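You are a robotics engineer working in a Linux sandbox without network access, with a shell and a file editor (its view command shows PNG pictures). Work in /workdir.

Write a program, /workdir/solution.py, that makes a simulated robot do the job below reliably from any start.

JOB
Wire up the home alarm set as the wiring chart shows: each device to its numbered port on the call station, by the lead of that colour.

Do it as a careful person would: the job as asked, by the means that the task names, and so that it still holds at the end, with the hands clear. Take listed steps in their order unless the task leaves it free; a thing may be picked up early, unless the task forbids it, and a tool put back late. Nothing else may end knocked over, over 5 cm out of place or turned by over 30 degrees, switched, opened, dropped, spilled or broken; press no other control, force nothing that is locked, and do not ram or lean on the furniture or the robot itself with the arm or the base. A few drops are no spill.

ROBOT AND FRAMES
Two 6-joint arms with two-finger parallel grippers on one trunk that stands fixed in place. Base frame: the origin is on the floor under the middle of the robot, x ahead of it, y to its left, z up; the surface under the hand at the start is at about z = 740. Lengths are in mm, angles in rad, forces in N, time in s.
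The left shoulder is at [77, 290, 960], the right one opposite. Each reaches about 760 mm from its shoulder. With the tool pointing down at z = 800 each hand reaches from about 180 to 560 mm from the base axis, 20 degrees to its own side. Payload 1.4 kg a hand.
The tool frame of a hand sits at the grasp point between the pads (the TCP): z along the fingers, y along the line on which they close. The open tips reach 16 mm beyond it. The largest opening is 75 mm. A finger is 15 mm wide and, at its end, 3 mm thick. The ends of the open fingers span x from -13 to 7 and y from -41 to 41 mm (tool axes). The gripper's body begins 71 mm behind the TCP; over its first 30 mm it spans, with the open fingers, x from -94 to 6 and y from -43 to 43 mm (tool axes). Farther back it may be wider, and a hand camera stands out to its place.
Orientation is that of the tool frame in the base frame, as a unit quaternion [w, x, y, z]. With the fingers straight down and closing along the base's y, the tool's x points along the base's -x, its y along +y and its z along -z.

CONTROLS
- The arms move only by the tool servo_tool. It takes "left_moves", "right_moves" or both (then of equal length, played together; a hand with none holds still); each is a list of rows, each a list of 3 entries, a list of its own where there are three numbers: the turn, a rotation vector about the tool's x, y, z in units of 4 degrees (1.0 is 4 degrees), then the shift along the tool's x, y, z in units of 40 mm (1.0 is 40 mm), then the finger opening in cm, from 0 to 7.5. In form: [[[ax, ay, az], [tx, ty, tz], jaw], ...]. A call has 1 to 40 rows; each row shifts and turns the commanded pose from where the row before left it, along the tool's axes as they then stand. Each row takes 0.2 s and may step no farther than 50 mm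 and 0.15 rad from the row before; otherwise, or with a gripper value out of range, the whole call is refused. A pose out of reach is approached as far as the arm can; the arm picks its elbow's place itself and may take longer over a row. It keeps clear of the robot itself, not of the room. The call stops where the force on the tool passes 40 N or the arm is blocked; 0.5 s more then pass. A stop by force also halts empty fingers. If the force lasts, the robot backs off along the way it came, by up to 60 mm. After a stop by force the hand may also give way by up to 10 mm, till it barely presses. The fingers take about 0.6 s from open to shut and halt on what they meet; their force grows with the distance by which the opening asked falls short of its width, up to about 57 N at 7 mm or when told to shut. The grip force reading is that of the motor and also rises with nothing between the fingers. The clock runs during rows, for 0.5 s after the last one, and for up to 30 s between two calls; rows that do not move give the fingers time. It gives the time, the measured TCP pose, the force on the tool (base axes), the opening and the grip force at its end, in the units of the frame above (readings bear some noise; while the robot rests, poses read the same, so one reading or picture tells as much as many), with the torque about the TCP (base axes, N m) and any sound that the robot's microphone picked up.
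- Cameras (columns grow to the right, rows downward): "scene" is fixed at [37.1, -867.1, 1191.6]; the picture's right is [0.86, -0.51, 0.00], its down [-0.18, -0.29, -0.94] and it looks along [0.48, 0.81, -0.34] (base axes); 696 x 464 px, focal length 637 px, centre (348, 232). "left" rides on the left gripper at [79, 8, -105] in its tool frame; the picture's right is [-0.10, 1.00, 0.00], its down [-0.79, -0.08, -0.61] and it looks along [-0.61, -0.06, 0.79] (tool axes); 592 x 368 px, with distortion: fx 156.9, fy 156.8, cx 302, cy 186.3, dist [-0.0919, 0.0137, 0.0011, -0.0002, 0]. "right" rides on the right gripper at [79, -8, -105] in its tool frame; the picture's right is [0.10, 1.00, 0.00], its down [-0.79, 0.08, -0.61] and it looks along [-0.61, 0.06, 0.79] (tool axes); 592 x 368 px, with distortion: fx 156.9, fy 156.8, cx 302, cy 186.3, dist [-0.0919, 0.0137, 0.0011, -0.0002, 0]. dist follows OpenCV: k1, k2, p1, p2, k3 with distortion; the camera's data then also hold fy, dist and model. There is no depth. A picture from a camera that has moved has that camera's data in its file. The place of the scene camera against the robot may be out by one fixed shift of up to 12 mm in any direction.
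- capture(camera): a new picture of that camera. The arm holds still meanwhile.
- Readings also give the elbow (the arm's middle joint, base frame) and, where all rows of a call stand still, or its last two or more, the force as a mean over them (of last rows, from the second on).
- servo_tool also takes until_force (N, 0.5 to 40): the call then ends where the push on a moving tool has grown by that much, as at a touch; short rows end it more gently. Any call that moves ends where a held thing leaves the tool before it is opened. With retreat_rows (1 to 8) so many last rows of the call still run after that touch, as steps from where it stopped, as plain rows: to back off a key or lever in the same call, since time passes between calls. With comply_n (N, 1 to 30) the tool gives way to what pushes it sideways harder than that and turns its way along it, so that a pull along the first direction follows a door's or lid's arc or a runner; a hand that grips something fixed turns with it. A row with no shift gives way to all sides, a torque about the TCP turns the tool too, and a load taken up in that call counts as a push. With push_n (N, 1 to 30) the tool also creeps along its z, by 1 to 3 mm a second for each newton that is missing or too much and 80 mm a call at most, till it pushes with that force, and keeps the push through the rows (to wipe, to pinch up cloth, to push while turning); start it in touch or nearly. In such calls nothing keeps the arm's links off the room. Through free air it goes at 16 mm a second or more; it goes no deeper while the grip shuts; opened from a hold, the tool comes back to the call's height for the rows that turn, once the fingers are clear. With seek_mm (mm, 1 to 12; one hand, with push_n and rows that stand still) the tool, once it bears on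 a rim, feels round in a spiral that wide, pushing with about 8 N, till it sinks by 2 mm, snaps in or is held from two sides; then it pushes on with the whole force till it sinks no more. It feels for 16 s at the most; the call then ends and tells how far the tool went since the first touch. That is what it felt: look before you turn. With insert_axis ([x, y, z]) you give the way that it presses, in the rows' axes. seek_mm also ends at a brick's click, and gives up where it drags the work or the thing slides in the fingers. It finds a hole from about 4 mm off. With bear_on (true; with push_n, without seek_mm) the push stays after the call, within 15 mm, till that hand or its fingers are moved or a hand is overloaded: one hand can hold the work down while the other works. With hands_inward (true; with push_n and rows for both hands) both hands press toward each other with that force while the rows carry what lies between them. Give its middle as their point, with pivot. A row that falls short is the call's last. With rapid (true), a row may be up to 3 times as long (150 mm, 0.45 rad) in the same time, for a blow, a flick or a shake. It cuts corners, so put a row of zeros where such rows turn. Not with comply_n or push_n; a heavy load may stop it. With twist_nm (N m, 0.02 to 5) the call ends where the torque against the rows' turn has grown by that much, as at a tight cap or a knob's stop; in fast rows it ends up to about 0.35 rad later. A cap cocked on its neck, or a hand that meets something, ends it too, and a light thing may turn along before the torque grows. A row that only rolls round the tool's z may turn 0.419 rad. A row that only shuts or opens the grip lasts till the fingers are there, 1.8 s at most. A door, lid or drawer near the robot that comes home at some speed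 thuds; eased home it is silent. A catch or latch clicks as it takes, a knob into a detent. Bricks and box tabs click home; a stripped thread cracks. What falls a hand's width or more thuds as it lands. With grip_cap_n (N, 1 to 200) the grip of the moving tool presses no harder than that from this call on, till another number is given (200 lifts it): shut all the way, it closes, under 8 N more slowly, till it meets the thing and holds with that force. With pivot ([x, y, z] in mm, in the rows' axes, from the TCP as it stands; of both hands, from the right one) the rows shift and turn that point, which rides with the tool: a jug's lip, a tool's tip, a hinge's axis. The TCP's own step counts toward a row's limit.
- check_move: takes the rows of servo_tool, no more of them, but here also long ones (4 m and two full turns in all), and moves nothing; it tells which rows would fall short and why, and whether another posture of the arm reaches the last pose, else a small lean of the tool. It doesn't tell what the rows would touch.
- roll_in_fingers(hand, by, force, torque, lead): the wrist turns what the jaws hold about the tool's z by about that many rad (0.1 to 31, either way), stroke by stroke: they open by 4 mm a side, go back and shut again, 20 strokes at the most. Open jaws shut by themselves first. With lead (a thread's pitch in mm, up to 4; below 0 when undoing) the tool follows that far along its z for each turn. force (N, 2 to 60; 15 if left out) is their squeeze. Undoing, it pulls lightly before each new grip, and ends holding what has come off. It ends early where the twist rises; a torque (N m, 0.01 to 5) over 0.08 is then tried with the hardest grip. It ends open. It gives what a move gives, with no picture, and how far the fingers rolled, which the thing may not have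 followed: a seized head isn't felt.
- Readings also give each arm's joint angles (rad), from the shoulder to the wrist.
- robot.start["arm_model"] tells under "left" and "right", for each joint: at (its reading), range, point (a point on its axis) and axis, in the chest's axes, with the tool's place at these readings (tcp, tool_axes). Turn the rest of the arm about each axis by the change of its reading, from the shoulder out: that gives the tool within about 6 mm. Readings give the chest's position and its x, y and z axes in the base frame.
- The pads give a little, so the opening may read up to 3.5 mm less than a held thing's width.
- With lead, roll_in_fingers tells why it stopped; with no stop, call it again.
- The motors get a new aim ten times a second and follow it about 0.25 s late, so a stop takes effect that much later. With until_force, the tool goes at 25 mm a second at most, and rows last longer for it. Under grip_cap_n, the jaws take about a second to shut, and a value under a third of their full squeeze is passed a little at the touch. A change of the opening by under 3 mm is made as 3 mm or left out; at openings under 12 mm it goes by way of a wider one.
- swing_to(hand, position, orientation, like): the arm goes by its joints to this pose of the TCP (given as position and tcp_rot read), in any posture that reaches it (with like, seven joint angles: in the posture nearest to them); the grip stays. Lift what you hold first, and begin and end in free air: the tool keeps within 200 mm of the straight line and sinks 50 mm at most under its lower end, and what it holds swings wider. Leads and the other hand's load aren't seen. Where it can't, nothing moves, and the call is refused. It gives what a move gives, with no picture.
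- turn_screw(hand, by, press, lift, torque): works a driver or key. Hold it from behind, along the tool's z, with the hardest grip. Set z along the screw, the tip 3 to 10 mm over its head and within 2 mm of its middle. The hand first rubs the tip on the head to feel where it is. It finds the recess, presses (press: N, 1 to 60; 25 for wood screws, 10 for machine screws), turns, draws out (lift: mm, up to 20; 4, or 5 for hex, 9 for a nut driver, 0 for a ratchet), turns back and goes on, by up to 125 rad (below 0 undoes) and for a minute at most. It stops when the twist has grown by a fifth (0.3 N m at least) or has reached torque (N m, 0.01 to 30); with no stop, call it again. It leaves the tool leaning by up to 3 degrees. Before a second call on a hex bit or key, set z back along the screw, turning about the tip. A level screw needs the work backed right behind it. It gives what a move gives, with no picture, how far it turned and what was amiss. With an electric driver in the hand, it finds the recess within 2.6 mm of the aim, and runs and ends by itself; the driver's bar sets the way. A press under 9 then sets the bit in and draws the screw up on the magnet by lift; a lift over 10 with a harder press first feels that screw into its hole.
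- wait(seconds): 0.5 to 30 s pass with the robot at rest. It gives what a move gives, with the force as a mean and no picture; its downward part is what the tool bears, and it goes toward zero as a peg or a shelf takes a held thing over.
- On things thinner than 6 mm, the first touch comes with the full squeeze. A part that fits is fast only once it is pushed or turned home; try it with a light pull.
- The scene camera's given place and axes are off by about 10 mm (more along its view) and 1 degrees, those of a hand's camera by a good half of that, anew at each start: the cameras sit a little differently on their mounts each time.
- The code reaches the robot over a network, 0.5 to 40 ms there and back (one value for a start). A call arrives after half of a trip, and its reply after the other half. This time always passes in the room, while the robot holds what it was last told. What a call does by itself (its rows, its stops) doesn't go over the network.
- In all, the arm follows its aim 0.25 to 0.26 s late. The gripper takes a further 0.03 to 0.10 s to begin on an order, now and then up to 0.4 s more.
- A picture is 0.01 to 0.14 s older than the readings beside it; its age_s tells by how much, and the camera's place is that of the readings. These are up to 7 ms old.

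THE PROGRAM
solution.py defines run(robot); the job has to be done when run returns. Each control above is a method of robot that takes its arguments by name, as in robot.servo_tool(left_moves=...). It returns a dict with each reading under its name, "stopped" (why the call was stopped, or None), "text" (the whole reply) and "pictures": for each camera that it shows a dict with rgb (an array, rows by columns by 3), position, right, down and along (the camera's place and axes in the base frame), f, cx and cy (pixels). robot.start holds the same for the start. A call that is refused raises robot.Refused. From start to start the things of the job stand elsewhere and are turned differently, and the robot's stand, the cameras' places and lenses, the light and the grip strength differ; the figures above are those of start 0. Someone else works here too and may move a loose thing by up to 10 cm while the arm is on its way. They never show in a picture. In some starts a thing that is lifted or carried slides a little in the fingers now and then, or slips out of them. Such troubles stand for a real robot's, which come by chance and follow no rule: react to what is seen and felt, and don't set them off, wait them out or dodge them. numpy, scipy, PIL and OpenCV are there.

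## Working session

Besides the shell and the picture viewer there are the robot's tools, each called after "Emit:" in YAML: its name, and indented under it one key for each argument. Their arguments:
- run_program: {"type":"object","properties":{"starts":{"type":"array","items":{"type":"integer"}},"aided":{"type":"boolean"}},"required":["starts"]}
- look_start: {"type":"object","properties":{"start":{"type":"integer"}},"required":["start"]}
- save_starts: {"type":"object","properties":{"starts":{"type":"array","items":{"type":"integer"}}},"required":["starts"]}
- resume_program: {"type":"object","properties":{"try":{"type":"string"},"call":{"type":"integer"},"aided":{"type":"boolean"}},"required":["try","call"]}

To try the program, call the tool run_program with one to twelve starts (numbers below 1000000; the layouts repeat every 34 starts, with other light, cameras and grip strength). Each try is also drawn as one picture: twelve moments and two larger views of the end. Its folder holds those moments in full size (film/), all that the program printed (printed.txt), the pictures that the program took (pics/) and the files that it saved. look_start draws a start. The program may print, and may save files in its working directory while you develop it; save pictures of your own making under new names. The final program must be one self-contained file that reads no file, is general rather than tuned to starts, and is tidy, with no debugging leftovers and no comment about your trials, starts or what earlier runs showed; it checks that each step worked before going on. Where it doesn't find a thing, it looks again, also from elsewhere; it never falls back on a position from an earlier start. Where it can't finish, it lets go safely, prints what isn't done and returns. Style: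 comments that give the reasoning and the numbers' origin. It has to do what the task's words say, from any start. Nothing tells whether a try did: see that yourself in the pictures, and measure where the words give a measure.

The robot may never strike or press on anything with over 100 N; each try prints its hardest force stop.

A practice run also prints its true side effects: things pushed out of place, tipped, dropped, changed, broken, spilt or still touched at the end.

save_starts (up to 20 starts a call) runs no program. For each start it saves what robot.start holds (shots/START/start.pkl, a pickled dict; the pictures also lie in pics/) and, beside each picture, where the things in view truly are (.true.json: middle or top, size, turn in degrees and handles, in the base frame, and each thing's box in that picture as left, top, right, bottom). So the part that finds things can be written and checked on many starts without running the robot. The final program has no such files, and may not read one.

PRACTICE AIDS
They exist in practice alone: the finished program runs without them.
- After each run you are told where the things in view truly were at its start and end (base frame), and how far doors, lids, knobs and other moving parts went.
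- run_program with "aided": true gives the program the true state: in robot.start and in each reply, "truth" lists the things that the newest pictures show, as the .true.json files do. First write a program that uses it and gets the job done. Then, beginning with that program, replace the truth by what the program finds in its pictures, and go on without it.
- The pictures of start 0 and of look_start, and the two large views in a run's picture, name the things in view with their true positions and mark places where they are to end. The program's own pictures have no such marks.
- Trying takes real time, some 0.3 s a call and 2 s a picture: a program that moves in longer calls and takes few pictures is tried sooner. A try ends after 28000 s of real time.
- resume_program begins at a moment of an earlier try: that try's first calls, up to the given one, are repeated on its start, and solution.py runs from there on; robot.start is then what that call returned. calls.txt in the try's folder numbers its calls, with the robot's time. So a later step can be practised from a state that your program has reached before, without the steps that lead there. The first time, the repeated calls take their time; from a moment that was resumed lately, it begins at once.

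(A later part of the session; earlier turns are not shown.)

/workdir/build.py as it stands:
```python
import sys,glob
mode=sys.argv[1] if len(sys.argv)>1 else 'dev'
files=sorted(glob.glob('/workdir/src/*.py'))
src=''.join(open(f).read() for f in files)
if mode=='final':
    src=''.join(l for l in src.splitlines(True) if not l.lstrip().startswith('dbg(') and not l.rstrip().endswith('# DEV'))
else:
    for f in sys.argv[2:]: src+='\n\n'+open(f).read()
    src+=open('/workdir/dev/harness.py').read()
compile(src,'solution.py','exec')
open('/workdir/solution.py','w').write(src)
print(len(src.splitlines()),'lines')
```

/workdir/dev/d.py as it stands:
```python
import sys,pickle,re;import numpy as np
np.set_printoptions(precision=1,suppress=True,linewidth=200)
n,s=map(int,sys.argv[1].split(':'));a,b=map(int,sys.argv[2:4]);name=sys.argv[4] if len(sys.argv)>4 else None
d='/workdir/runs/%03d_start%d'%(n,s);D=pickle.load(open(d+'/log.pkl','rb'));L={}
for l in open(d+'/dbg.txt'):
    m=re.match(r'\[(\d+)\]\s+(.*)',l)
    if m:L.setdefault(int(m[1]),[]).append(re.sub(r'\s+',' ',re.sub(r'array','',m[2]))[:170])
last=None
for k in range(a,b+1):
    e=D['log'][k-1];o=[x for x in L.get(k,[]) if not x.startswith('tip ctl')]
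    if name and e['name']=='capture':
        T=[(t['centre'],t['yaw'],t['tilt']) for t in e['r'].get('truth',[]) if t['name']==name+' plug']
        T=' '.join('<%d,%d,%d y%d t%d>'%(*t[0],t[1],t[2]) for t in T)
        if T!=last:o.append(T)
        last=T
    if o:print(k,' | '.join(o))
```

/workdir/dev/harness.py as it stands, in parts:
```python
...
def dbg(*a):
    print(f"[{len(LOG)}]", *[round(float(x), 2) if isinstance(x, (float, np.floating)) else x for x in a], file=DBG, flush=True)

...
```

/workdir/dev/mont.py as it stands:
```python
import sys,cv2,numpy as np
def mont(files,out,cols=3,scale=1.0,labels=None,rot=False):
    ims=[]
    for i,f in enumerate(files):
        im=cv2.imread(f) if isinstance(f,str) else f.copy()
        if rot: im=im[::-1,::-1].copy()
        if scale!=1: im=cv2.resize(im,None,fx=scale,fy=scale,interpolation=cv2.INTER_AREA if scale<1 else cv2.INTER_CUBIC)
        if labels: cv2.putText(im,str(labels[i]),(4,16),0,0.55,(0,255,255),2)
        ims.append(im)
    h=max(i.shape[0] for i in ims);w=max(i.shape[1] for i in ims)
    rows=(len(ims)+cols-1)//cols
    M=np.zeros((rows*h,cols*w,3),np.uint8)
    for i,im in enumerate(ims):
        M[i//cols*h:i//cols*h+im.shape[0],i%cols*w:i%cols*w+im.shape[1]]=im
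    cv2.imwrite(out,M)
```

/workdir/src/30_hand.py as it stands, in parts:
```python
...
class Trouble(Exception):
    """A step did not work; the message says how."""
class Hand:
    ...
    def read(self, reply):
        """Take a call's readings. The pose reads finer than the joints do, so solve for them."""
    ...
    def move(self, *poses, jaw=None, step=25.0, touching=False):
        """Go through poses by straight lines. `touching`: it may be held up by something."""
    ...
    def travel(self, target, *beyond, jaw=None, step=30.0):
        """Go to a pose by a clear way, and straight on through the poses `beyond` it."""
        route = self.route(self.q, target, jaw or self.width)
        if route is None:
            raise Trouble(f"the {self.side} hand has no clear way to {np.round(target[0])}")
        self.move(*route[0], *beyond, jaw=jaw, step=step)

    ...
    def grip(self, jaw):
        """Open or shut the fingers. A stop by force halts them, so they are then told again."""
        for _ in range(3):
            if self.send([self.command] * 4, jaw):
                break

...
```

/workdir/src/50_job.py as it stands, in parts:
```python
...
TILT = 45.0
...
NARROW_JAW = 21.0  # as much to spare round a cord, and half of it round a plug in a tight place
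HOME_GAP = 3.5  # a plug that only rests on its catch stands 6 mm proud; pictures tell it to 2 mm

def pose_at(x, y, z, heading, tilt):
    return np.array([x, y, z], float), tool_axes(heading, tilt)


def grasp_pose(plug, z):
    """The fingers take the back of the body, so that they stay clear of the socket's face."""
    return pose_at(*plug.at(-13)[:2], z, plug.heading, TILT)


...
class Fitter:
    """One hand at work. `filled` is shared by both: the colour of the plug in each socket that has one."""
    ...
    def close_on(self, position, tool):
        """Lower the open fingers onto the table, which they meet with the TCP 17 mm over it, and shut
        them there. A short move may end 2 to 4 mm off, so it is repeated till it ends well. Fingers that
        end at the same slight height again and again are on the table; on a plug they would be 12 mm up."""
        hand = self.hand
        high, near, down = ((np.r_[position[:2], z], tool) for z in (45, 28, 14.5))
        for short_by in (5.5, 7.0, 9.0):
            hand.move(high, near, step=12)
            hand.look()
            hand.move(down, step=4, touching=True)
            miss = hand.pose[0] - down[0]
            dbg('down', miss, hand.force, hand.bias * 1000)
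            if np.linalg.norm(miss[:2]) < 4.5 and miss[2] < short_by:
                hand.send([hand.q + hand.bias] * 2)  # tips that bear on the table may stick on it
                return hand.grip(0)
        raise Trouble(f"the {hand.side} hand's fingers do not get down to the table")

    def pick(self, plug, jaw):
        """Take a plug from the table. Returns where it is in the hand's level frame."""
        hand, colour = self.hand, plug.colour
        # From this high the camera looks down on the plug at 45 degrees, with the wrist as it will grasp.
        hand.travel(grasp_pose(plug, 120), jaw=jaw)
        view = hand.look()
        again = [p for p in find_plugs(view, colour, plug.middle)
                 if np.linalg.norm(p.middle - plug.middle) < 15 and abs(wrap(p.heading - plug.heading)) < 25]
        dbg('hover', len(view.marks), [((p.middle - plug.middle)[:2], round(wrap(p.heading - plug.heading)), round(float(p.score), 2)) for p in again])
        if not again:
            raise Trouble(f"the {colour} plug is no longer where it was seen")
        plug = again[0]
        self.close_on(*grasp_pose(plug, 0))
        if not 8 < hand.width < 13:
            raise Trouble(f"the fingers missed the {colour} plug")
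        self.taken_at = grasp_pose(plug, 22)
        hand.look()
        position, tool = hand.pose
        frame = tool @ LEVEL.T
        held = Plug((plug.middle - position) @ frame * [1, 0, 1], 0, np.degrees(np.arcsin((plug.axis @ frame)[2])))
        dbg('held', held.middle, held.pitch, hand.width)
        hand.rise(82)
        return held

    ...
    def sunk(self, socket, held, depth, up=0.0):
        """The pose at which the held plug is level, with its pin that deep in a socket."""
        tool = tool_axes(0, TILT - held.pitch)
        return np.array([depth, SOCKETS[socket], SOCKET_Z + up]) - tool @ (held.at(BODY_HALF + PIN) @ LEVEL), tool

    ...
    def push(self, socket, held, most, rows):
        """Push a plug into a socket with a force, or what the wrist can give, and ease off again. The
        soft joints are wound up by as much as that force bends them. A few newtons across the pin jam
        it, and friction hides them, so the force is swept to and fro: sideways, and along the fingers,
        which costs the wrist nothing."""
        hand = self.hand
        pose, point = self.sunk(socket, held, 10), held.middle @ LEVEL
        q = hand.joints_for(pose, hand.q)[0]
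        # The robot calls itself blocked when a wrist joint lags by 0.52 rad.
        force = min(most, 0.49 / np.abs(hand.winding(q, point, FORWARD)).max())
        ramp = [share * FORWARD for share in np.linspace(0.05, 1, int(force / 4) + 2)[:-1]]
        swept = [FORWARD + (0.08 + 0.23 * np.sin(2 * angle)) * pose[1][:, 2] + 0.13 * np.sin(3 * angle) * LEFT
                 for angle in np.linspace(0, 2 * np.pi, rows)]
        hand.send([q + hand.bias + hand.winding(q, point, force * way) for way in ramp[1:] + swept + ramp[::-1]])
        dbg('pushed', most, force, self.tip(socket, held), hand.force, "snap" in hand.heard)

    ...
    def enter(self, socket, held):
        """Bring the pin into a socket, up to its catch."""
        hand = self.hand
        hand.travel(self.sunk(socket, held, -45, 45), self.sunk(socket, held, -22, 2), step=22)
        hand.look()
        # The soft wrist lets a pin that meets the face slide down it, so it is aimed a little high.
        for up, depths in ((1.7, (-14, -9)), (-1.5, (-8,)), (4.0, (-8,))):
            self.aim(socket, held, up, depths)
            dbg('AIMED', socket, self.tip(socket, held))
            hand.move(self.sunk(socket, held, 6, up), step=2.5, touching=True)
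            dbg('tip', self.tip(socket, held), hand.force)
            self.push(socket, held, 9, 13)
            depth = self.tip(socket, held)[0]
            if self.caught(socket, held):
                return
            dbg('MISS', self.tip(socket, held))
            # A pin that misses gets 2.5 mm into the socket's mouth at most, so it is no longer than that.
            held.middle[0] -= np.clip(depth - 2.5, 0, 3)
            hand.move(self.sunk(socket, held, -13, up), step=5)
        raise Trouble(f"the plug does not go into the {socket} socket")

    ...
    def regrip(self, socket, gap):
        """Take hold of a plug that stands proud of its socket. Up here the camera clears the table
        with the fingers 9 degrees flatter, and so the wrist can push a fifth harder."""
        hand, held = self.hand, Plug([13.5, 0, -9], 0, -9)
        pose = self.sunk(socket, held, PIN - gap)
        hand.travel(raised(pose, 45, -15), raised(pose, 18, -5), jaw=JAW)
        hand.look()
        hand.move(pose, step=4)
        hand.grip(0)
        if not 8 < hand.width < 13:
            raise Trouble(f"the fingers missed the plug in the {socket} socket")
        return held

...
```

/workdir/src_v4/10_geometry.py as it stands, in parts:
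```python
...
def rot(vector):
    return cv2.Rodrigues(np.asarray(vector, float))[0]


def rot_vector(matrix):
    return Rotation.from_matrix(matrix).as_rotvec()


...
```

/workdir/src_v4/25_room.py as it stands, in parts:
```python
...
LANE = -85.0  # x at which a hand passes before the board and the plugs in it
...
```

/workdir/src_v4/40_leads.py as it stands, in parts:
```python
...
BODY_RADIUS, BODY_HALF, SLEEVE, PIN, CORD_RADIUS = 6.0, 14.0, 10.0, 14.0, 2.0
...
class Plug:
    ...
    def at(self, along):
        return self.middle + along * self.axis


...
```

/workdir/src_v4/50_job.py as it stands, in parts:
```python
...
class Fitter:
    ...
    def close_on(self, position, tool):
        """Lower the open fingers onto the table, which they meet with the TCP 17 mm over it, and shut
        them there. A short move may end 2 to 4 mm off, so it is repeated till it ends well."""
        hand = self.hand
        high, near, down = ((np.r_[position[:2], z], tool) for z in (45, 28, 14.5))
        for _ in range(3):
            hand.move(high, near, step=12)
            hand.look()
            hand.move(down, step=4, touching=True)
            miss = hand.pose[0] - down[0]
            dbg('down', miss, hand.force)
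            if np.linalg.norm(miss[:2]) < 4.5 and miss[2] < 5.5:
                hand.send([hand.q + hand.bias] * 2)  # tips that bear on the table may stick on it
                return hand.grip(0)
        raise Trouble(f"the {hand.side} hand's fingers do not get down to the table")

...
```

```bash
cd /workdir; python - <<'EOF'
p='src/50_job.py';s=open(p).read()
s=s.replace("""        held = Plug((plug.middle - position) @ frame * [1, 0, 1], 0, np.degrees(np.arcsin((plug.axis @ frame)[2])))
""","""        # The readings and the intended grasp are each good to a millimetre or two, so take their mean.
        middle = ((plug.middle - position) @ frame * [1, 0, 1] + [GRIP_BACK, 0, BODY_RADIUS - ON_TABLE]) / 2
        held = Plug(middle, 0, np.degrees(np.arcsin((plug.axis @ frame)[2])))
""")
s=s.replace("""HOME_GAP = 3.5""","""GRIP_BACK = 13.0  # the fingers take the back of a plug's body, so that they stay clear of the socket's face
ON_TABLE = 17.0  # the TCP's height when the fingertips touch the table
HOME_GAP = 3.5""")
s=s.replace('''    """The fingers take the back of the body, so that they stay clear of the socket's face."""
    return pose_at(*plug.at(-13)[:2], z, plug.heading, TILT)''','''    return pose_at(*plug.at(-GRIP_BACK)[:2], z, plug.heading, TILT)''')
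s=s.replace("""        \"\"\"Lower the open fingers onto the table, which they meet with the TCP 17 mm over it, and shut
        them there. A short move may end 2 to 4 mm off, so it is repeated till it ends well. Fingers that
        end at the same slight height again and again are on the table; on a plug they would be 12 mm up.\"\"\"""",
"""        \"\"\"Lower the open fingers onto the table and shut them there. A short move may end 2 to 4 mm off,
        so it is repeated till it ends well. Fingers that end a little high again and again are on the
        table all the same; on a plug they would be 12 mm higher.\"\"\"""")
s=s.replace("for z in (45, 28, 14.5))","for z in (45, 28, ON_TABLE - 2.5))")
s=s.replace("self.sunk(socket, held, 10), held.middle","self.sunk(socket, held, 11.5), held.middle")
s=s.replace("((1.7, (-14, -9)), (-1.5, (-8,)), (4.0, (-8,)))","((2.0, (-14, -9)), (0.0, (-8,)), (3.5, (-8,)))")
s=s.replace("hand.move(self.sunk(socket, held, 6, up), step=2.5","hand.move(self.sunk(socket, held, 8, up), step=2.5")
s=s.replace("hand, held = self.hand, Plug([13.5, 0, -9], 0, -9)","hand, held = self.hand, Plug([GRIP_BACK, 0, -9], 0, -9)")
s=s.replace("dbg('down', miss, hand.force, hand.bias * 1000)","dbg('down', miss, hand.force)")
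open(p,'w').write(s)
EOF
cat > exp/drop.py <<'EOF'
# DEV: let the plug fall out of the fingers at some moment of carrying it, once for some sockets
import random
_RNG = random.Random()
_enter, _dropped = Fitter.enter, set()
def enter(self, socket, held):
    hand = self.hand
    if socket not in _dropped and _RNG.random() < 0.4:
        _dropped.add(socket)
        share = _RNG.choice([0.4, 0.7, 1.0, 2.0])
        target = self.sunk(socket, held, -45, 45)
        if share < 1:
            here = hand.pose
            target = (here[0] + share * (target[0] - here[0]), here[1] @ rot(share * rot_vector(here[1].T @ target[1])))
            target[0][0] = min(target[0][0], LANE + 10)
        hand.travel(target, *([self.sunk(socket, held, -12, 2)] if share > 1 else []), step=22)
        hand.grip(20)
        hand.grip(0)
        dbg('TROUBLE', 'DROP', socket, share)
        raise Trouble('dropped on purpose')
    return _enter(self, socket, held)
Fitter.enter = enter
EOF
python build.py dev exp/drop.py
```

```text
1266 lines
```

Emit:
run_program:
  starts: [60,61,62,63,64,65]
  aided: true

```text
start 60: the program ran to its end; ended at 551 s after 378 calls; force stops 0; side effects: none; picture: runs/030_start60/film.png
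truly, at the start (base frame, mm): green lead middle [649.0, 316.0, 743.0]; green plug middle [748.0, 278.0, 746.0], turned -119.0 degrees; green plug middle [722.0, 232.0, 746.0], turned -119.0 degrees; red lead middle [484.0, 276.0, 743.0]; red plug middle [586.0, 315.0, 746.0], turned -83.0 degrees; red plug middle [593.0, 264.0, 746.0], turned -83.0 degrees; yellow lead middle [279.0, -362.0, 741.0]; yellow plug middle [387.0, -374.0, 746.0], turned -110.0 degrees; yellow plug middle [369.0, -423.0, 746.0], turned -110.0 degrees; blue lead middle [396.0, -439.0, 743.0]; blue plug middle [497.0, -392.0, 746.0], turned -101.0 degrees; blue plug middle [487.0, -443.0, 746.0], turned -101.0 degrees; chestnut bar middle [495.0, 630.0, 748.0], turned -2.0 degrees; wiring chart middle [710.0, -128.0, 873.0], turned -91.0 degrees
truly, at the end (base frame, mm): green lead middle [386.0, 80.0, 766.0]; green plug middle [463.0, -28.0, 774.0], turned -90.0 degrees; green plug middle [463.0, 188.0, 774.0], turned -90.0 degrees; red lead middle [367.0, 58.0, 759.0]; red plug middle [463.0, 16.0, 774.0], turned -90.0 degrees; red plug middle [463.0, 100.0, 774.0], turned -90.0 degrees; yellow lead middle [366.0, -148.0, 759.0]; yellow plug middle [463.0, -188.0, 774.0], turned -90.0 degrees; yellow plug middle [463.0, -116.0, 774.0], turned -90.0 degrees; blue lead middle [391.0, -171.0, 763.0]; blue plug middle [463.0, -275.0, 774.0], turned -91.0 degrees; blue plug middle [463.0, -72.0, 774.0], turned -90.0 degrees; medicine cup middle [370.0, -590.0, 760.0], turned -90.0 degrees; mist baffle middle [475.0, -580.0, 754.0], turned -90.0 degrees; air filter middle [395.0, -690.0, 754.0], turned -90.0 degrees; chestnut bar middle [495.0, 630.0, 748.0], turned -2.0 degrees
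dropped on purpose; trying again
the green plug is no longer where it was seen; trying again
All eight plugs are home.

start 61: the program ran to its end; ended at 520 s after 347 calls; force stops 0; side effects: none; picture: runs/030_start61/film.png
truly, at the start (base frame, mm): green lead middle [500.0, 367.0, 743.0]; green plug middle [585.0, 435.0, 746.0], turned -65.0 degrees; green plug middle [607.0, 388.0, 746.0], turned -65.0 degrees; red lead middle [296.0, 396.0, 742.0]; red plug middle [404.0, 379.0, 746.0], turned -113.0 degrees; red plug middle [383.0, 331.0, 746.0], turned -113.0 degrees; yellow lead middle [358.0, -217.0, 743.0]; yellow plug middle [465.0, -235.0, 746.0], turned -113.0 degrees; yellow plug middle [445.0, -283.0, 746.0], turned -113.0 degrees; blue lead middle [570.0, -380.0, 743.0]; blue plug middle [660.0, -318.0, 746.0], turned -70.0 degrees; blue plug middle [678.0, -367.0, 746.0], turned -70.0 degrees
truly, at the end (base frame, mm): green lead middle [386.0, 180.0, 766.0]; green plug middle [463.0, 72.0, 774.0], turned -90.0 degrees; green plug middle [463.0, 288.0, 774.0], turned -90.0 degrees; red lead middle [367.0, 158.0, 759.0]; red plug middle [463.0, 116.0, 774.0], turned -90.0 degrees; red plug middle [463.0, 200.0, 774.0], turned -90.0 degrees; yellow lead middle [375.0, -30.0, 756.0]; yellow plug middle [463.0, -16.0, 774.0], turned -90.0 degrees; yellow plug middle [463.0, -88.0, 774.0], turned -90.0 degrees; blue lead middle [398.0, -68.0, 766.0]; blue plug middle [463.0, 28.0, 774.0], turned -90.0 degrees; blue plug middle [463.0, -175.0, 774.0], turned -91.0 degrees; medicine cup middle [370.0, -490.0, 760.0], turned -90.0 degrees; mist baffle middle [475.0, -480.0, 754.0], turned -90.0 degrees; air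 filter middle [395.0, -590.0, 754.0], turned -90.0 degrees
dropped on purpose; trying again
the yellow plug is no longer where it was seen; trying again
All eight plugs are home.

start 62: the program ran to its end; ended at 523 s after 345 calls; force stops 0; side effects: none; picture: runs/030_start62/film.png
truly, at the start (base frame, mm): green lead middle [569.0, 344.0, 743.0]; green plug middle [670.0, 384.0, 746.0], turned -82.0 degrees; green plug middle [678.0, 332.0, 746.0], turned -82.0 degrees; red lead middle [310.0, 269.0, 743.0]; red plug middle [410.0, 313.0, 746.0], turned -80.0 degrees; red plug middle [419.0, 262.0, 746.0], turned -80.0 degrees; yellow lead middle [357.0, -286.0, 743.0]; yellow plug middle [463.0, -311.0, 746.0], turned -117.0 degrees; yellow plug middle [440.0, -358.0, 746.0], turned -117.0 degrees; blue lead middle [592.0, -421.0, 743.0]; blue plug middle [691.0, -376.0, 746.0], turned -80.0 degrees; blue plug middle [700.0, -428.0, 746.0], turned -80.0 degrees; medicine cup middle [370.0, -540.0, 760.0], turned -90.0 degrees; air filter middle [395.0, -640.0, 754.0], turned -90.0 degrees; mist baffle middle [475.0, -530.0, 754.0], turned -90.0 degrees; chestnut bar middle [495.0, 680.0, 748.0], turned -2.0 degrees
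truly, at the end (base frame, mm): green lead middle [386.0, 131.0, 766.0]; green plug middle [463.0, 22.0, 774.0], turned -91.0 degrees; green plug middle [463.0, 238.0, 774.0], turned -89.0 degrees; red lead middle [368.0, 101.0, 759.0]; red plug middle [463.0, 66.0, 774.0], turned -90.0 degrees; red plug middle [463.0, 150.0, 774.0], turned -90.0 degrees; yellow lead middle [366.0, -102.0, 759.0]; yellow plug middle [463.0, -138.0, 774.0], turned -90.0 degrees; yellow plug middle [463.0, -66.0, 774.0], turned -90.0 degrees; blue lead middle [385.0, -123.0, 767.0]; blue plug middle [463.0, -225.0, 774.0], turned -90.0 degrees; blue plug middle [463.0, -22.0, 774.0], turned -90.0 degrees; medicine cup middle [370.0, -540.0, 760.0], turned -90.0 degrees; mist baffle middle [475.0, -530.0, 754.0], turned -90.0 degrees; air filter middle [395.0, -640.0, 754.0], turned -90.0 degrees; chestnut bar middle [495.0, 680.0, 748.0], turned -2.0 degrees
dropped on purpose; trying again
All eight plugs are home.

start 63: the program ran to its end; ended at 674 s after 434 calls; force stops 0; side effects: none; picture: runs/030_start63/film.png
truly, at the start (base frame, mm): green lead middle [442.0, 403.0, 743.0]; green plug middle [537.0, 456.0, 746.0], turned -74.0 degrees; green plug middle [551.0, 406.0, 746.0], turned -74.0 degrees; red lead middle [313.0, 203.0, 743.0]; red plug middle [404.0, 264.0, 746.0], turned -70.0 degrees; red plug middle [421.0, 215.0, 746.0], turned -70.0 degrees; yellow lead middle [281.0, -208.0, 742.0]; yellow plug middle [387.0, -233.0, 746.0], turned -117.0 degrees; yellow plug middle [364.0, -279.0, 746.0], turned -117.0 degrees; blue lead middle [400.0, -342.0, 743.0]; blue plug middle [500.0, -385.0, 746.0], turned -129.0 degrees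; blue plug middle [468.0, -426.0, 746.0], turned -129.0 degrees
truly, at the end (base frame, mm): green lead middle [386.0, 130.0, 767.0]; green plug middle [463.0, 22.0, 774.0], turned -91.0 degrees; green plug middle [463.0, 238.0, 774.0], turned -90.0 degrees; red lead middle [368.0, 105.0, 759.0]; red plug middle [463.0, 66.0, 774.0], turned -91.0 degrees; red plug middle [463.0, 150.0, 774.0], turned -90.0 degrees; yellow lead middle [366.0, -100.0, 758.0]; yellow plug middle [463.0, -138.0, 774.0], turned -90.0 degrees; yellow plug middle [463.0, -66.0, 774.0], turned -90.0 degrees; blue lead middle [385.0, -123.0, 766.0]; blue plug middle [462.0, -225.0, 774.0], turned -90.0 degrees; blue plug middle [463.0, -22.0, 774.0], turned -89.0 degrees; medicine cup middle [370.0, -540.0, 760.0], turned -90.0 degrees; mist baffle middle [475.0, -530.0, 754.0], turned -90.0 degrees; air filter middle [395.0, -640.0, 754.0], turned -90.0 degrees; chestnut bar middle [495.0, 680.0, 748.0], turned -2.0 degrees
dropped on purpose; trying again
All eight plugs are home.

start 64: the program ran to its end; ended at 1774 s after 1207 calls; force stops 2, the hardest at 41 N; side effects: none; picture: runs/030_start64/film.png
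truly, at the start (base frame, mm): green lead middle [526.0, 327.0, 743.0]; green plug middle [632.0, 351.0, 746.0], turned -91.0 degrees; green plug middle [631.0, 299.0, 746.0], turned -91.0 degrees; red lead middle [384.0, 319.0, 743.0]; red plug middle [483.0, 366.0, 746.0], turned -78.0 degrees; red plug middle [493.0, 315.0, 746.0], turned -78.0 degrees; yellow lead middle [292.0, -402.0, 742.0]; yellow plug middle [374.0, -331.0, 746.0], turned -63.0 degrees; yellow plug middle [397.0, -378.0, 746.0], turned -63.0 degrees; blue lead middle [455.0, -492.0, 743.0]; blue plug middle [541.0, -430.0, 746.0], turned -62.0 degrees; blue plug middle [565.0, -476.0, 746.0], turned -62.0 degrees
truly, at the end (base frame, mm): green lead middle [388.0, 130.0, 766.0]; green plug middle [463.0, 22.0, 774.0], turned -91.0 degrees; green plug middle [463.0, 238.0, 774.0], turned -89.0 degrees; red lead middle [375.0, 223.0, 759.0]; red plug middle [463.0, 150.0, 774.0], turned -90.0 degrees; red plug middle [395.0, 315.0, 749.0], turned -32.0 degrees; yellow lead middle [382.0, -122.0, 767.0]; yellow plug middle [462.0, -138.0, 774.0], turned -90.0 degrees; yellow plug middle [461.0, -66.0, 774.0], turned -90.0 degrees; blue lead middle [361.0, -181.0, 765.0]; blue plug middle [463.0, -225.0, 774.0], turned -91.0 degrees; blue plug middle [418.0, -85.0, 751.0], turned -45.0 degrees; medicine cup middle [370.0, -540.0, 760.0], turned -90.0 degrees; mist baffle middle [475.0, -530.0, 754.0], turned -90.0 degrees; air filter middle [395.0, -640.0, 754.0], turned -90.0 degrees; chestnut bar middle [495.0, 680.0, 748.0], turned -2.0 degrees
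dropped on purpose; trying again
the red cord is no longer where it was seen; trying again
the left hand did not get to its place; trying again
the blue cord is no longer where it was seen; trying again
the blue lead cannot be taken anywhere; trying again
the right hand did not get to its place; trying again
Not done: red plug in port 1, blue plug in port 3

start 65: the program ran to its end; ended at 616 s after 422 calls; force stops 0; side effects: none; picture: runs/030_start65/film.png
truly, at the start (base frame, mm): green lead middle [623.0, 410.0, 743.0]; green plug middle [732.0, 399.0, 746.0], turned -109.0 degrees; green plug middle [714.0, 350.0, 746.0], turned -109.0 degrees; red lead middle [419.0, 331.0, 743.0]; red plug middle [527.0, 351.0, 746.0], turned -94.0 degrees; yellow lead middle [313.0, -265.0, 743.0]; yellow plug middle [413.0, -224.0, 746.0], turned -81.0 degrees; yellow plug middle [421.0, -275.0, 746.0], turned -81.0 degrees; blue lead middle [607.0, -343.0, 743.0]; blue plug middle [713.0, -318.0, 746.0], turned -91.0 degrees; blue plug middle [712.0, -370.0, 746.0], turned -91.0 degrees; chestnut bar middle [495.0, 680.0, 748.0], turned -2.0 degrees
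truly, at the end (base frame, mm): green lead middle [387.0, 130.0, 766.0]; green plug middle [463.0, 22.0, 774.0], turned -91.0 degrees; green plug middle [463.0, 238.0, 774.0], turned -90.0 degrees; red lead middle [367.0, 108.0, 759.0]; red plug middle [463.0, 66.0, 774.0], turned -90.0 degrees; red plug middle [463.0, 150.0, 774.0], turned -90.0 degrees; yellow lead middle [366.0, -102.0, 759.0]; yellow plug middle [463.0, -138.0, 774.0], turned -90.0 degrees; yellow plug middle [463.0, -66.0, 774.0], turned -90.0 degrees; blue lead middle [385.0, -123.0, 766.0]; blue plug middle [463.0, -225.0, 774.0], turned -90.0 degrees; blue plug middle [463.0, -22.0, 774.0], turned -90.0 degrees; medicine cup middle [370.0, -540.0, 760.0], turned -90.0 degrees; mist baffle middle [475.0, -530.0, 754.0], turned -90.0 degrees; air filter middle [395.0, -640.0, 754.0], turned -90.0 degrees; chestnut bar middle [495.0, 680.0, 748.0], turned -2.0 degrees
dropped on purpose; trying again
All eight plugs are home.
```

```bash
cd /workdir; python dev/sum.py 30 | cut -c1-1500; grep DROP runs/030_*/dbg.txt
```

```text
60: 11:tow r 36:thud 37:<DROP smoke 0.7> 37:<dropped on purpose> 42:gap1.2/-0.0 44:gap2.6/0.0 S S 114:tow g S 157:gap4.0/0.64 163:<the green plug is no longer where it was seen> S S 245:<DROP port 4 0.7> 245:<dropped on purpose> 250:gap6.3/-0.01 252:gap5.9/0.01 254:handy 0 21 S 294:<DROP help 2.0> 299:gap2.8/-0.14 301:gap-17.4/0.02 S S 364:gap5.5/0.48 (378 calls)
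61: S S 73:tow g 108:no S S 156:handy 1 30 S 196:<DROP port 4 0.4> 196:<dropped on purpose> 201:gap2.0/-0.05 203:gap-0.4/0.03 205:tow y 223:<the yellow plug is no longer where it was seen> S 260:tow b 274:handy 1 21 S S (347 calls)
62: S 51:<DROP port 1 1.0> 51:<dropped on purpose> 56:gap3.0/0.0 58:gap3.1/-0.0 60:tow r S 111:tow g S 175:MISS S S S 258:tow b S S 331:gap1.6/0.54 333:gap3.1/0.55 (345 calls)
63: S 51:<DROP port 1 0.7> 51:<dropped on purpose> 56:gap2.9/-0.0 58:gap3.1/0.0 64:tow r S 110:tow g 136:<DROP door 0.7> 136:<dropped on purpose> 141:gap2.7/-0.0 143:gap3.5/-0.0 168:no 170:no S S 246:stop(blocked) 246:no 248:stop(blocked) 248:no 254:gap5.1/0.96 S 278:<DROP port 4 2.0> 283:gap3.1/0.0 285:gap0.2/-0.0 287:tow y S 354:no 356:no 362:gap4.8/0.93 367:no 369:no 380:stop(blocked) S S (434 calls)
64: 13:tow r 39:<DROP smoke 2.0> 39:<dropped on purpose> 44:gap3.0/-0.04 46:gap2.9/-0.0 50:handy 1 30 S 78:tow r 93:tow r 129:MISS 143:MISS 158:no 160:no 166:gap3.0/-0.0 168:gap3.1/-0.0 172:tow r 191:tow r 193:<the red cord is no longer where it was seen> 202:tow r 222:tow r 231:<the left hand did not get to its place> 236:tow g S S S 355:<DROP port 4 0.7> 355:<dropped on purpose> 360:gap13.1/0.04 362:gap2.7/-0.01 364:tow y S 408:tow b S 462:<DROP port 3 1.0> 467:gap-1.2/0.0 469:gap9.3/0.0 475:tow b 477:<the blue cord is no longer where it was seen> 486:<the blue lead cannot be taken anywhere> 495:<the blue lead cannot be taken anywhere> 524:tow b 526:<the blue cord is no longer where it was seen> 534:gap3.1/-0.0 536:gap3.1/-0.0 546:tow r 568:tow r 612:MISS 620:MISS 629:no 631:no 637:gap3.1/-0.0 639:gap0.2/-0.14 651:tow r 676:tow r 704:tow r 729:tow r 731:<the red cord is no longer where it was seen> 747:gap-0.5/-0.0 749:gap8.9/0.01 759:tow b 788:tow b 865:tow b 889:gap3.1/-0.11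 891:gap0.3/-0.13 903:tow r 928:tow r 937:stop(! servo_tool stopped in row 39 (left hand): the held thing left the tool; the commanded po) 937:<the left hand did not get to its place> 952:tow r 976:tow r 1000:tow r 1024:tow r 1048:tow r 1073:gap2.7/-0.0 1075:gap9.8/0.0 1087:tow b 1099:stop(force) 1099:<the right hand did not get to its place> 1114:tow b 1131:tow b 1143:stop(force) 1143:<the right hand did not get to its place> (1207 calls)
65: 11:tow r S 66:thud 67:<DROP port 1 0.4> 67:<dropped on purpose> 72:gap3.0/-0.0 74:gap2.8/-0.0 S 112:tow g 127:handy 0 21 154:no 156:no 162:gap6.0/0.93 S S 223:<DROP gas 1.0> 223:<dropped on purpose> 228:gap2.4/-0.02 230:gap-0.1/-0.06 S S 292:tow b S 352:<DROP port 3 0.4> 357:gap-12.4/-0.01 359:gap8.3/-0.01 361:tow b S (422 calls)
ctl mean [-0.4  0.  -0.2] sd [1.1 1.1 1.1] max [3.3 3.4 3.5]
down mean [ 0.1 -0.2  3.3] sd [1.4 1.2 1.4] bad 9 of 109
runs/030_start60/dbg.txt:[37] TROUBLE DROP smoke 0.7
runs/030_start60/dbg.txt:[245] TROUBLE DROP port 4 0.7
runs/030_start60/dbg.txt:[294] TROUBLE DROP help 2.0
runs/030_start61/dbg.txt:[196] TROUBLE DROP port 4 0.4
runs/030_start62/dbg.txt:[51] TROUBLE DROP port 1 1.0
runs/030_start63/dbg.txt:[51] TROUBLE DROP port 1 0.7
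runs/030_start63/dbg.txt:[136] TROUBLE DROP door 0.7
runs/030_start63/dbg.txt:[278] TROUBLE DROP port 4 2.0
runs/030_start64/dbg.txt:[39] TROUBLE DROP smoke 2.0
runs/030_start64/dbg.txt:[355] TROUBLE DROP port 4 0.7
runs/030_start64/dbg.txt:[462] TROUBLE DROP port 3 1.0
runs/030_start65/dbg.txt:[67] TROUBLE DROP port 1 0.4
runs/030_start65/dbg.txt:[223] TROUBLE DROP gas 1.0
runs/030_start65/dbg.txt:[352] TROUBLE DROP port 3 0.4
```

View /workdir/runs/030_start64/film.png

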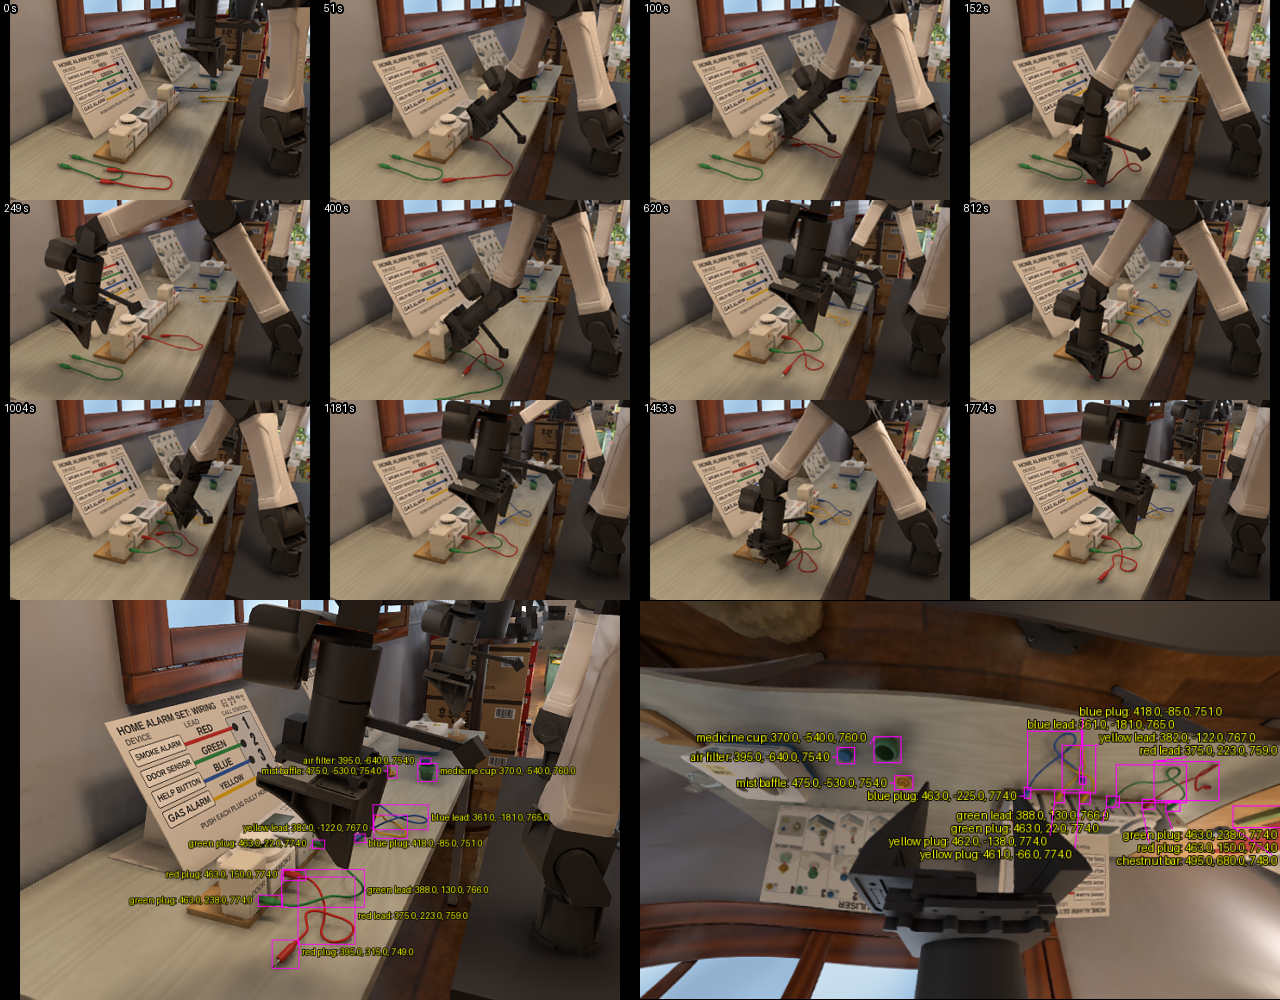

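```bash
cd /workdir; python dev/d.py 30:64 76 172 red | grep -v "tip  ctl" | cut -c1-210
```

```text
76 gap smoke [-1.1 1.2 -1. ] 0.84 6 | <463,150,774 y-90 t89> <429,140,746 y-57 t90>
78 survey red 1 [(([-50., 136.]), 20, 0.79, 47)] | tow red 0 17 10 -25 1 0 0 [-110.2 109. 18. ] [-134.2 325.3 23. ]
80 cord 1.01 [0.1 0.2 0. ]
83 down [ 0.8 -0.2 3.3] [ 0. -0.2 7.2]
85 cord width 2.6
89 <463,150,774 y-90 t90> <383,264,747 y33 t87>
93 survey red 1 [(([-99., 264.]), 92, 1.0, 47)] | tow red 0 9 10 0 1 0 0 [-97.4 234.7 18. ] [-97.5 349.5 23. ] | <463,150,774 y-90 t90> <375,266,748 y-1 t80>
95 cord 0.98 [-4.4 -0.6 0. ]
98 down [-0.6 0.9 3.1] [ 0.5 -0.7 6.6]
100 cord width 5.2
103 <463,150,774 y-90 t90> <411,350,754 y-83 t82>
107 <463,150,774 y-90 t90> <389,312,749 y-14 t73>
109 survey red 2 [(([-86., 309.]), 77, 1.0, 47)] | handy 0 30.0
111 hover 3 [(([ 0.9, -0.9]), 1, 0.71)]
114 down [-1.4 -0.2 1.7] [-0.6 0. 3.7]
117 held [ 13.2 0. -10.7] 0.07 10.4 | <463,150,774 y-90 t90> <389,312,750 y-12 t75>
120 <463,150,774 y-90 t90> <425,66,777 y-90 t75>
122 tip [-13.1 -1.3 3.5] 10.4 14 | <463,150,774 y-90 t90> <437,64,780 y-90 t75>
124 tip [-10.1 0.5 0.9] 10.4 14 | <463,150,774 y-90 t90> <440,66,778 y-91 t75>
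126 tip [-3.9 -0.4 2.4] 10.4 14 | AIMED port 1 [-3.9 -0.4 2.4] | <463,150,774 y-90 t90> <446,65,779 y-91 t75>
127 tip [ 0.6 1.1 -4.4] [-5. 2.5 1.9]
128 pushed 9 9 [ 1.2 0.8 -4.1] [-4.4 -0.2 1.9] True
129 caught [ 1.2 0.8 -4.1] [-1.3 15.2 -2.8] | MISS [-0.1 16. -6.9]
132 tip [-8.5 -0.7 0.5] 10.4 14 | <463,150,774 y-90 t90> <441,65,777 y-91 t75>
134 tip [-3.8 1.6 0.5] 10.4 14 | <463,150,774 y-90 t90> <446,68,777 y-91 t75>
136 tip [-1.8 -0.3 1.9] 10.4 14 | <463,150,774 y-90 t90> <448,66,779 y-91 t75>
138 tip [-4.6 2. -0.9] 10.4 15 | <463,150,774 y-90 t90> <445,68,776 y-91 t75>
140 tip [-3.1 0.2 0.5] 10.4 14 | AIMED port 1 [-3.1 0.2 0.5] | <463,150,774 y-90 t90> <446,66,777 y-91 t75>
141 tip [ 1.9 0.8 -4.4] [-5.6 3.4 1.9]
142 pushed 9 9 [ 2.7 0.9 -3.8] [-4.9 2.2 0.8] True
143 caught [ 2.7 0.9 -3.8] [-0.7 14.5 -2.3] | MISS [ 2. 15.5 -6.1]
146 tip [-11. -1.8 0.6] 10.4 14 | <463,150,774 y-90 t90> <439,64,778 y-91 t75>
148 tip [-3.6 -1. 5.1] 10.4 13 | <463,150,774 y-90 t90> <446,65,782 y-91 t75>
150 tip [-3.1 -0.1 5.1] 10.4 13 | <463,150,774 y-90 t90> <447,66,782 y-91 t75>
152 tip [-3.3 0.3 4.9] 10.4 13 | <463,150,774 y-90 t90> <446,66,782 y-91 t75>
154 tip [-3.6 -0.1 4.6] 10.4 13 | AIMED port 1 [-3.6 -0.1 4.6]
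155 tip [2.5 0.2 3.2] [-6.8 3. 4.1]
156 pushed 9 9 [3.9 0.4 3.6] [-8.6 2.9 5.8] True
157 caught [3.9 0.4 3.6] [-0.7 1. 0.8]
158 pushed 26 26 [4.7 0.3 3.7] [-8.5 3.3 1.8] False
159 caught [4.7 0.3 3.7] [-1.2 1. 0.7]
160 pushed 26 26 [5.1 0.1 3.5] [-7.7 3.5 3.8] False
161 caught [5.1 0.1 3.5] [-1. 0.9 0.9]
166 gap port 1 [-3. -0. 0.] -0.0 8 | <463,150,774 y-90 t90> <425,72,747 y-81 t82>
168 gap port 1 [-3.1 0. -0. ] -0.0 14
172 survey red 2 [(([-52., 71.]), 22, 1.0, 47)] | tow red 0 13 10 0 1 0 0 [-96.1 49.2 18. ] [-117.1 326. 23. ]
```

```bash
cd /workdir; python dev/m.py 3 f 30:64 78 93 107 109 128 172 | tail -1; cat dev/m.py | head -30
```

```text
import sys,glob,os;sys.path.insert(0,'/workdir/dev')
from mont import *
def picfiles(run):
    calls=[int(l.split()[0]) for l in open(run+'/calls.txt') if l.split()[-1]=='capture']
    fs=[f for f in sorted(glob.glob(run+'/pics/*.png'),key=lambda f:int(os.path.basename(f).split('_')[0])) if not os.path.basename(f).startswith('000')]
    return dict(zip(calls[len(calls)-len(fs):],fs))
if __name__=='__main__':
    # m.py cols f|h|c run:start calls... [run:start calls...]
    cols=int(sys.argv[1]);crop=sys.argv[2];cs=[]
    if os.path.exists('/workdir/view/m.png'):os.remove('/workdir/view/m.png')
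    for a in sys.argv[3:]:
        if ':' in a: s=a.split(':')[1];P=picfiles('/workdir/runs/%03d_start%s'%(int(a.split(':')[0]),s))
        elif '-' in a: lo,hi=map(int,a.split('-'));cs+=[(s,c,P[c]) for c in P if lo<=c<=hi]
        else: c=max(c for c in P if c<=int(a));cs.append((s,c,P[c]))
    ims=[]
    for s,c,f in cs:
        im=cv2.imread(f)
        if 'scene' not in f:
            im=im[::-1,::-1]
            if crop=='c': im=cv2.resize(im[140:250,225:355],None,fx=2.3,fy=2.3,interpolation=cv2.INTER_CUBIC)
        if crop=='h': im=cv2.resize(im[60:,40:-40],None,fx=0.7,fy=0.7,interpolation=cv2.INTER_AREA)
        ims.append(np.ascontiguousarray(im))
    mont(ims,'/workdir/view/m.png',cols,1.0,[f'{s}:{c}' for s,c,f in cs])
```

View /workdir/view/m.png

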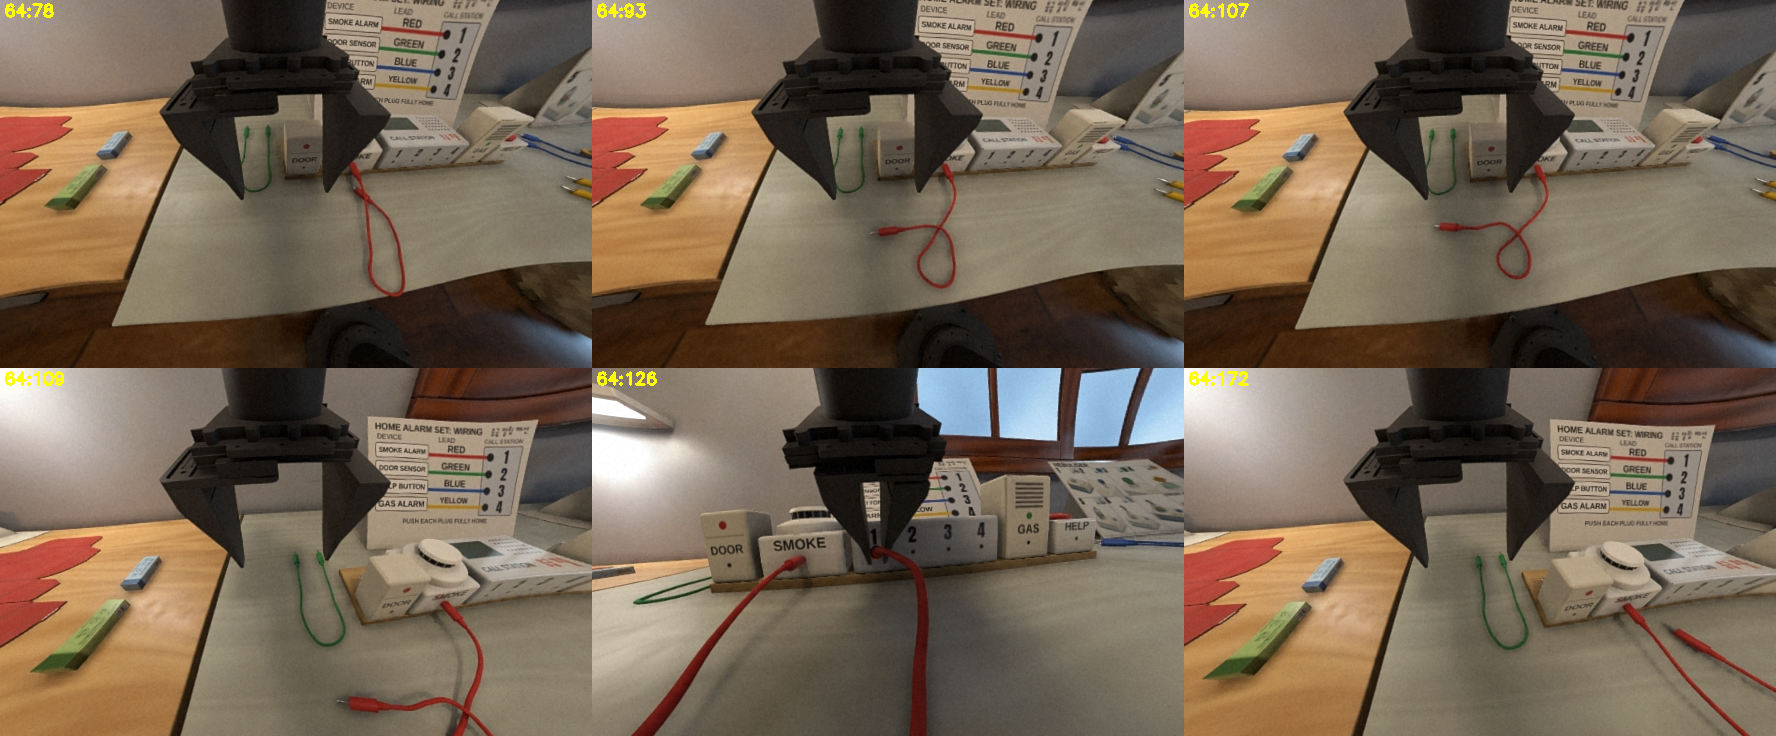

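```bash
cd /workdir; rm -rf src_v5; cp -r src src_v5; python build.py dev
```

```text
1243 lines
```

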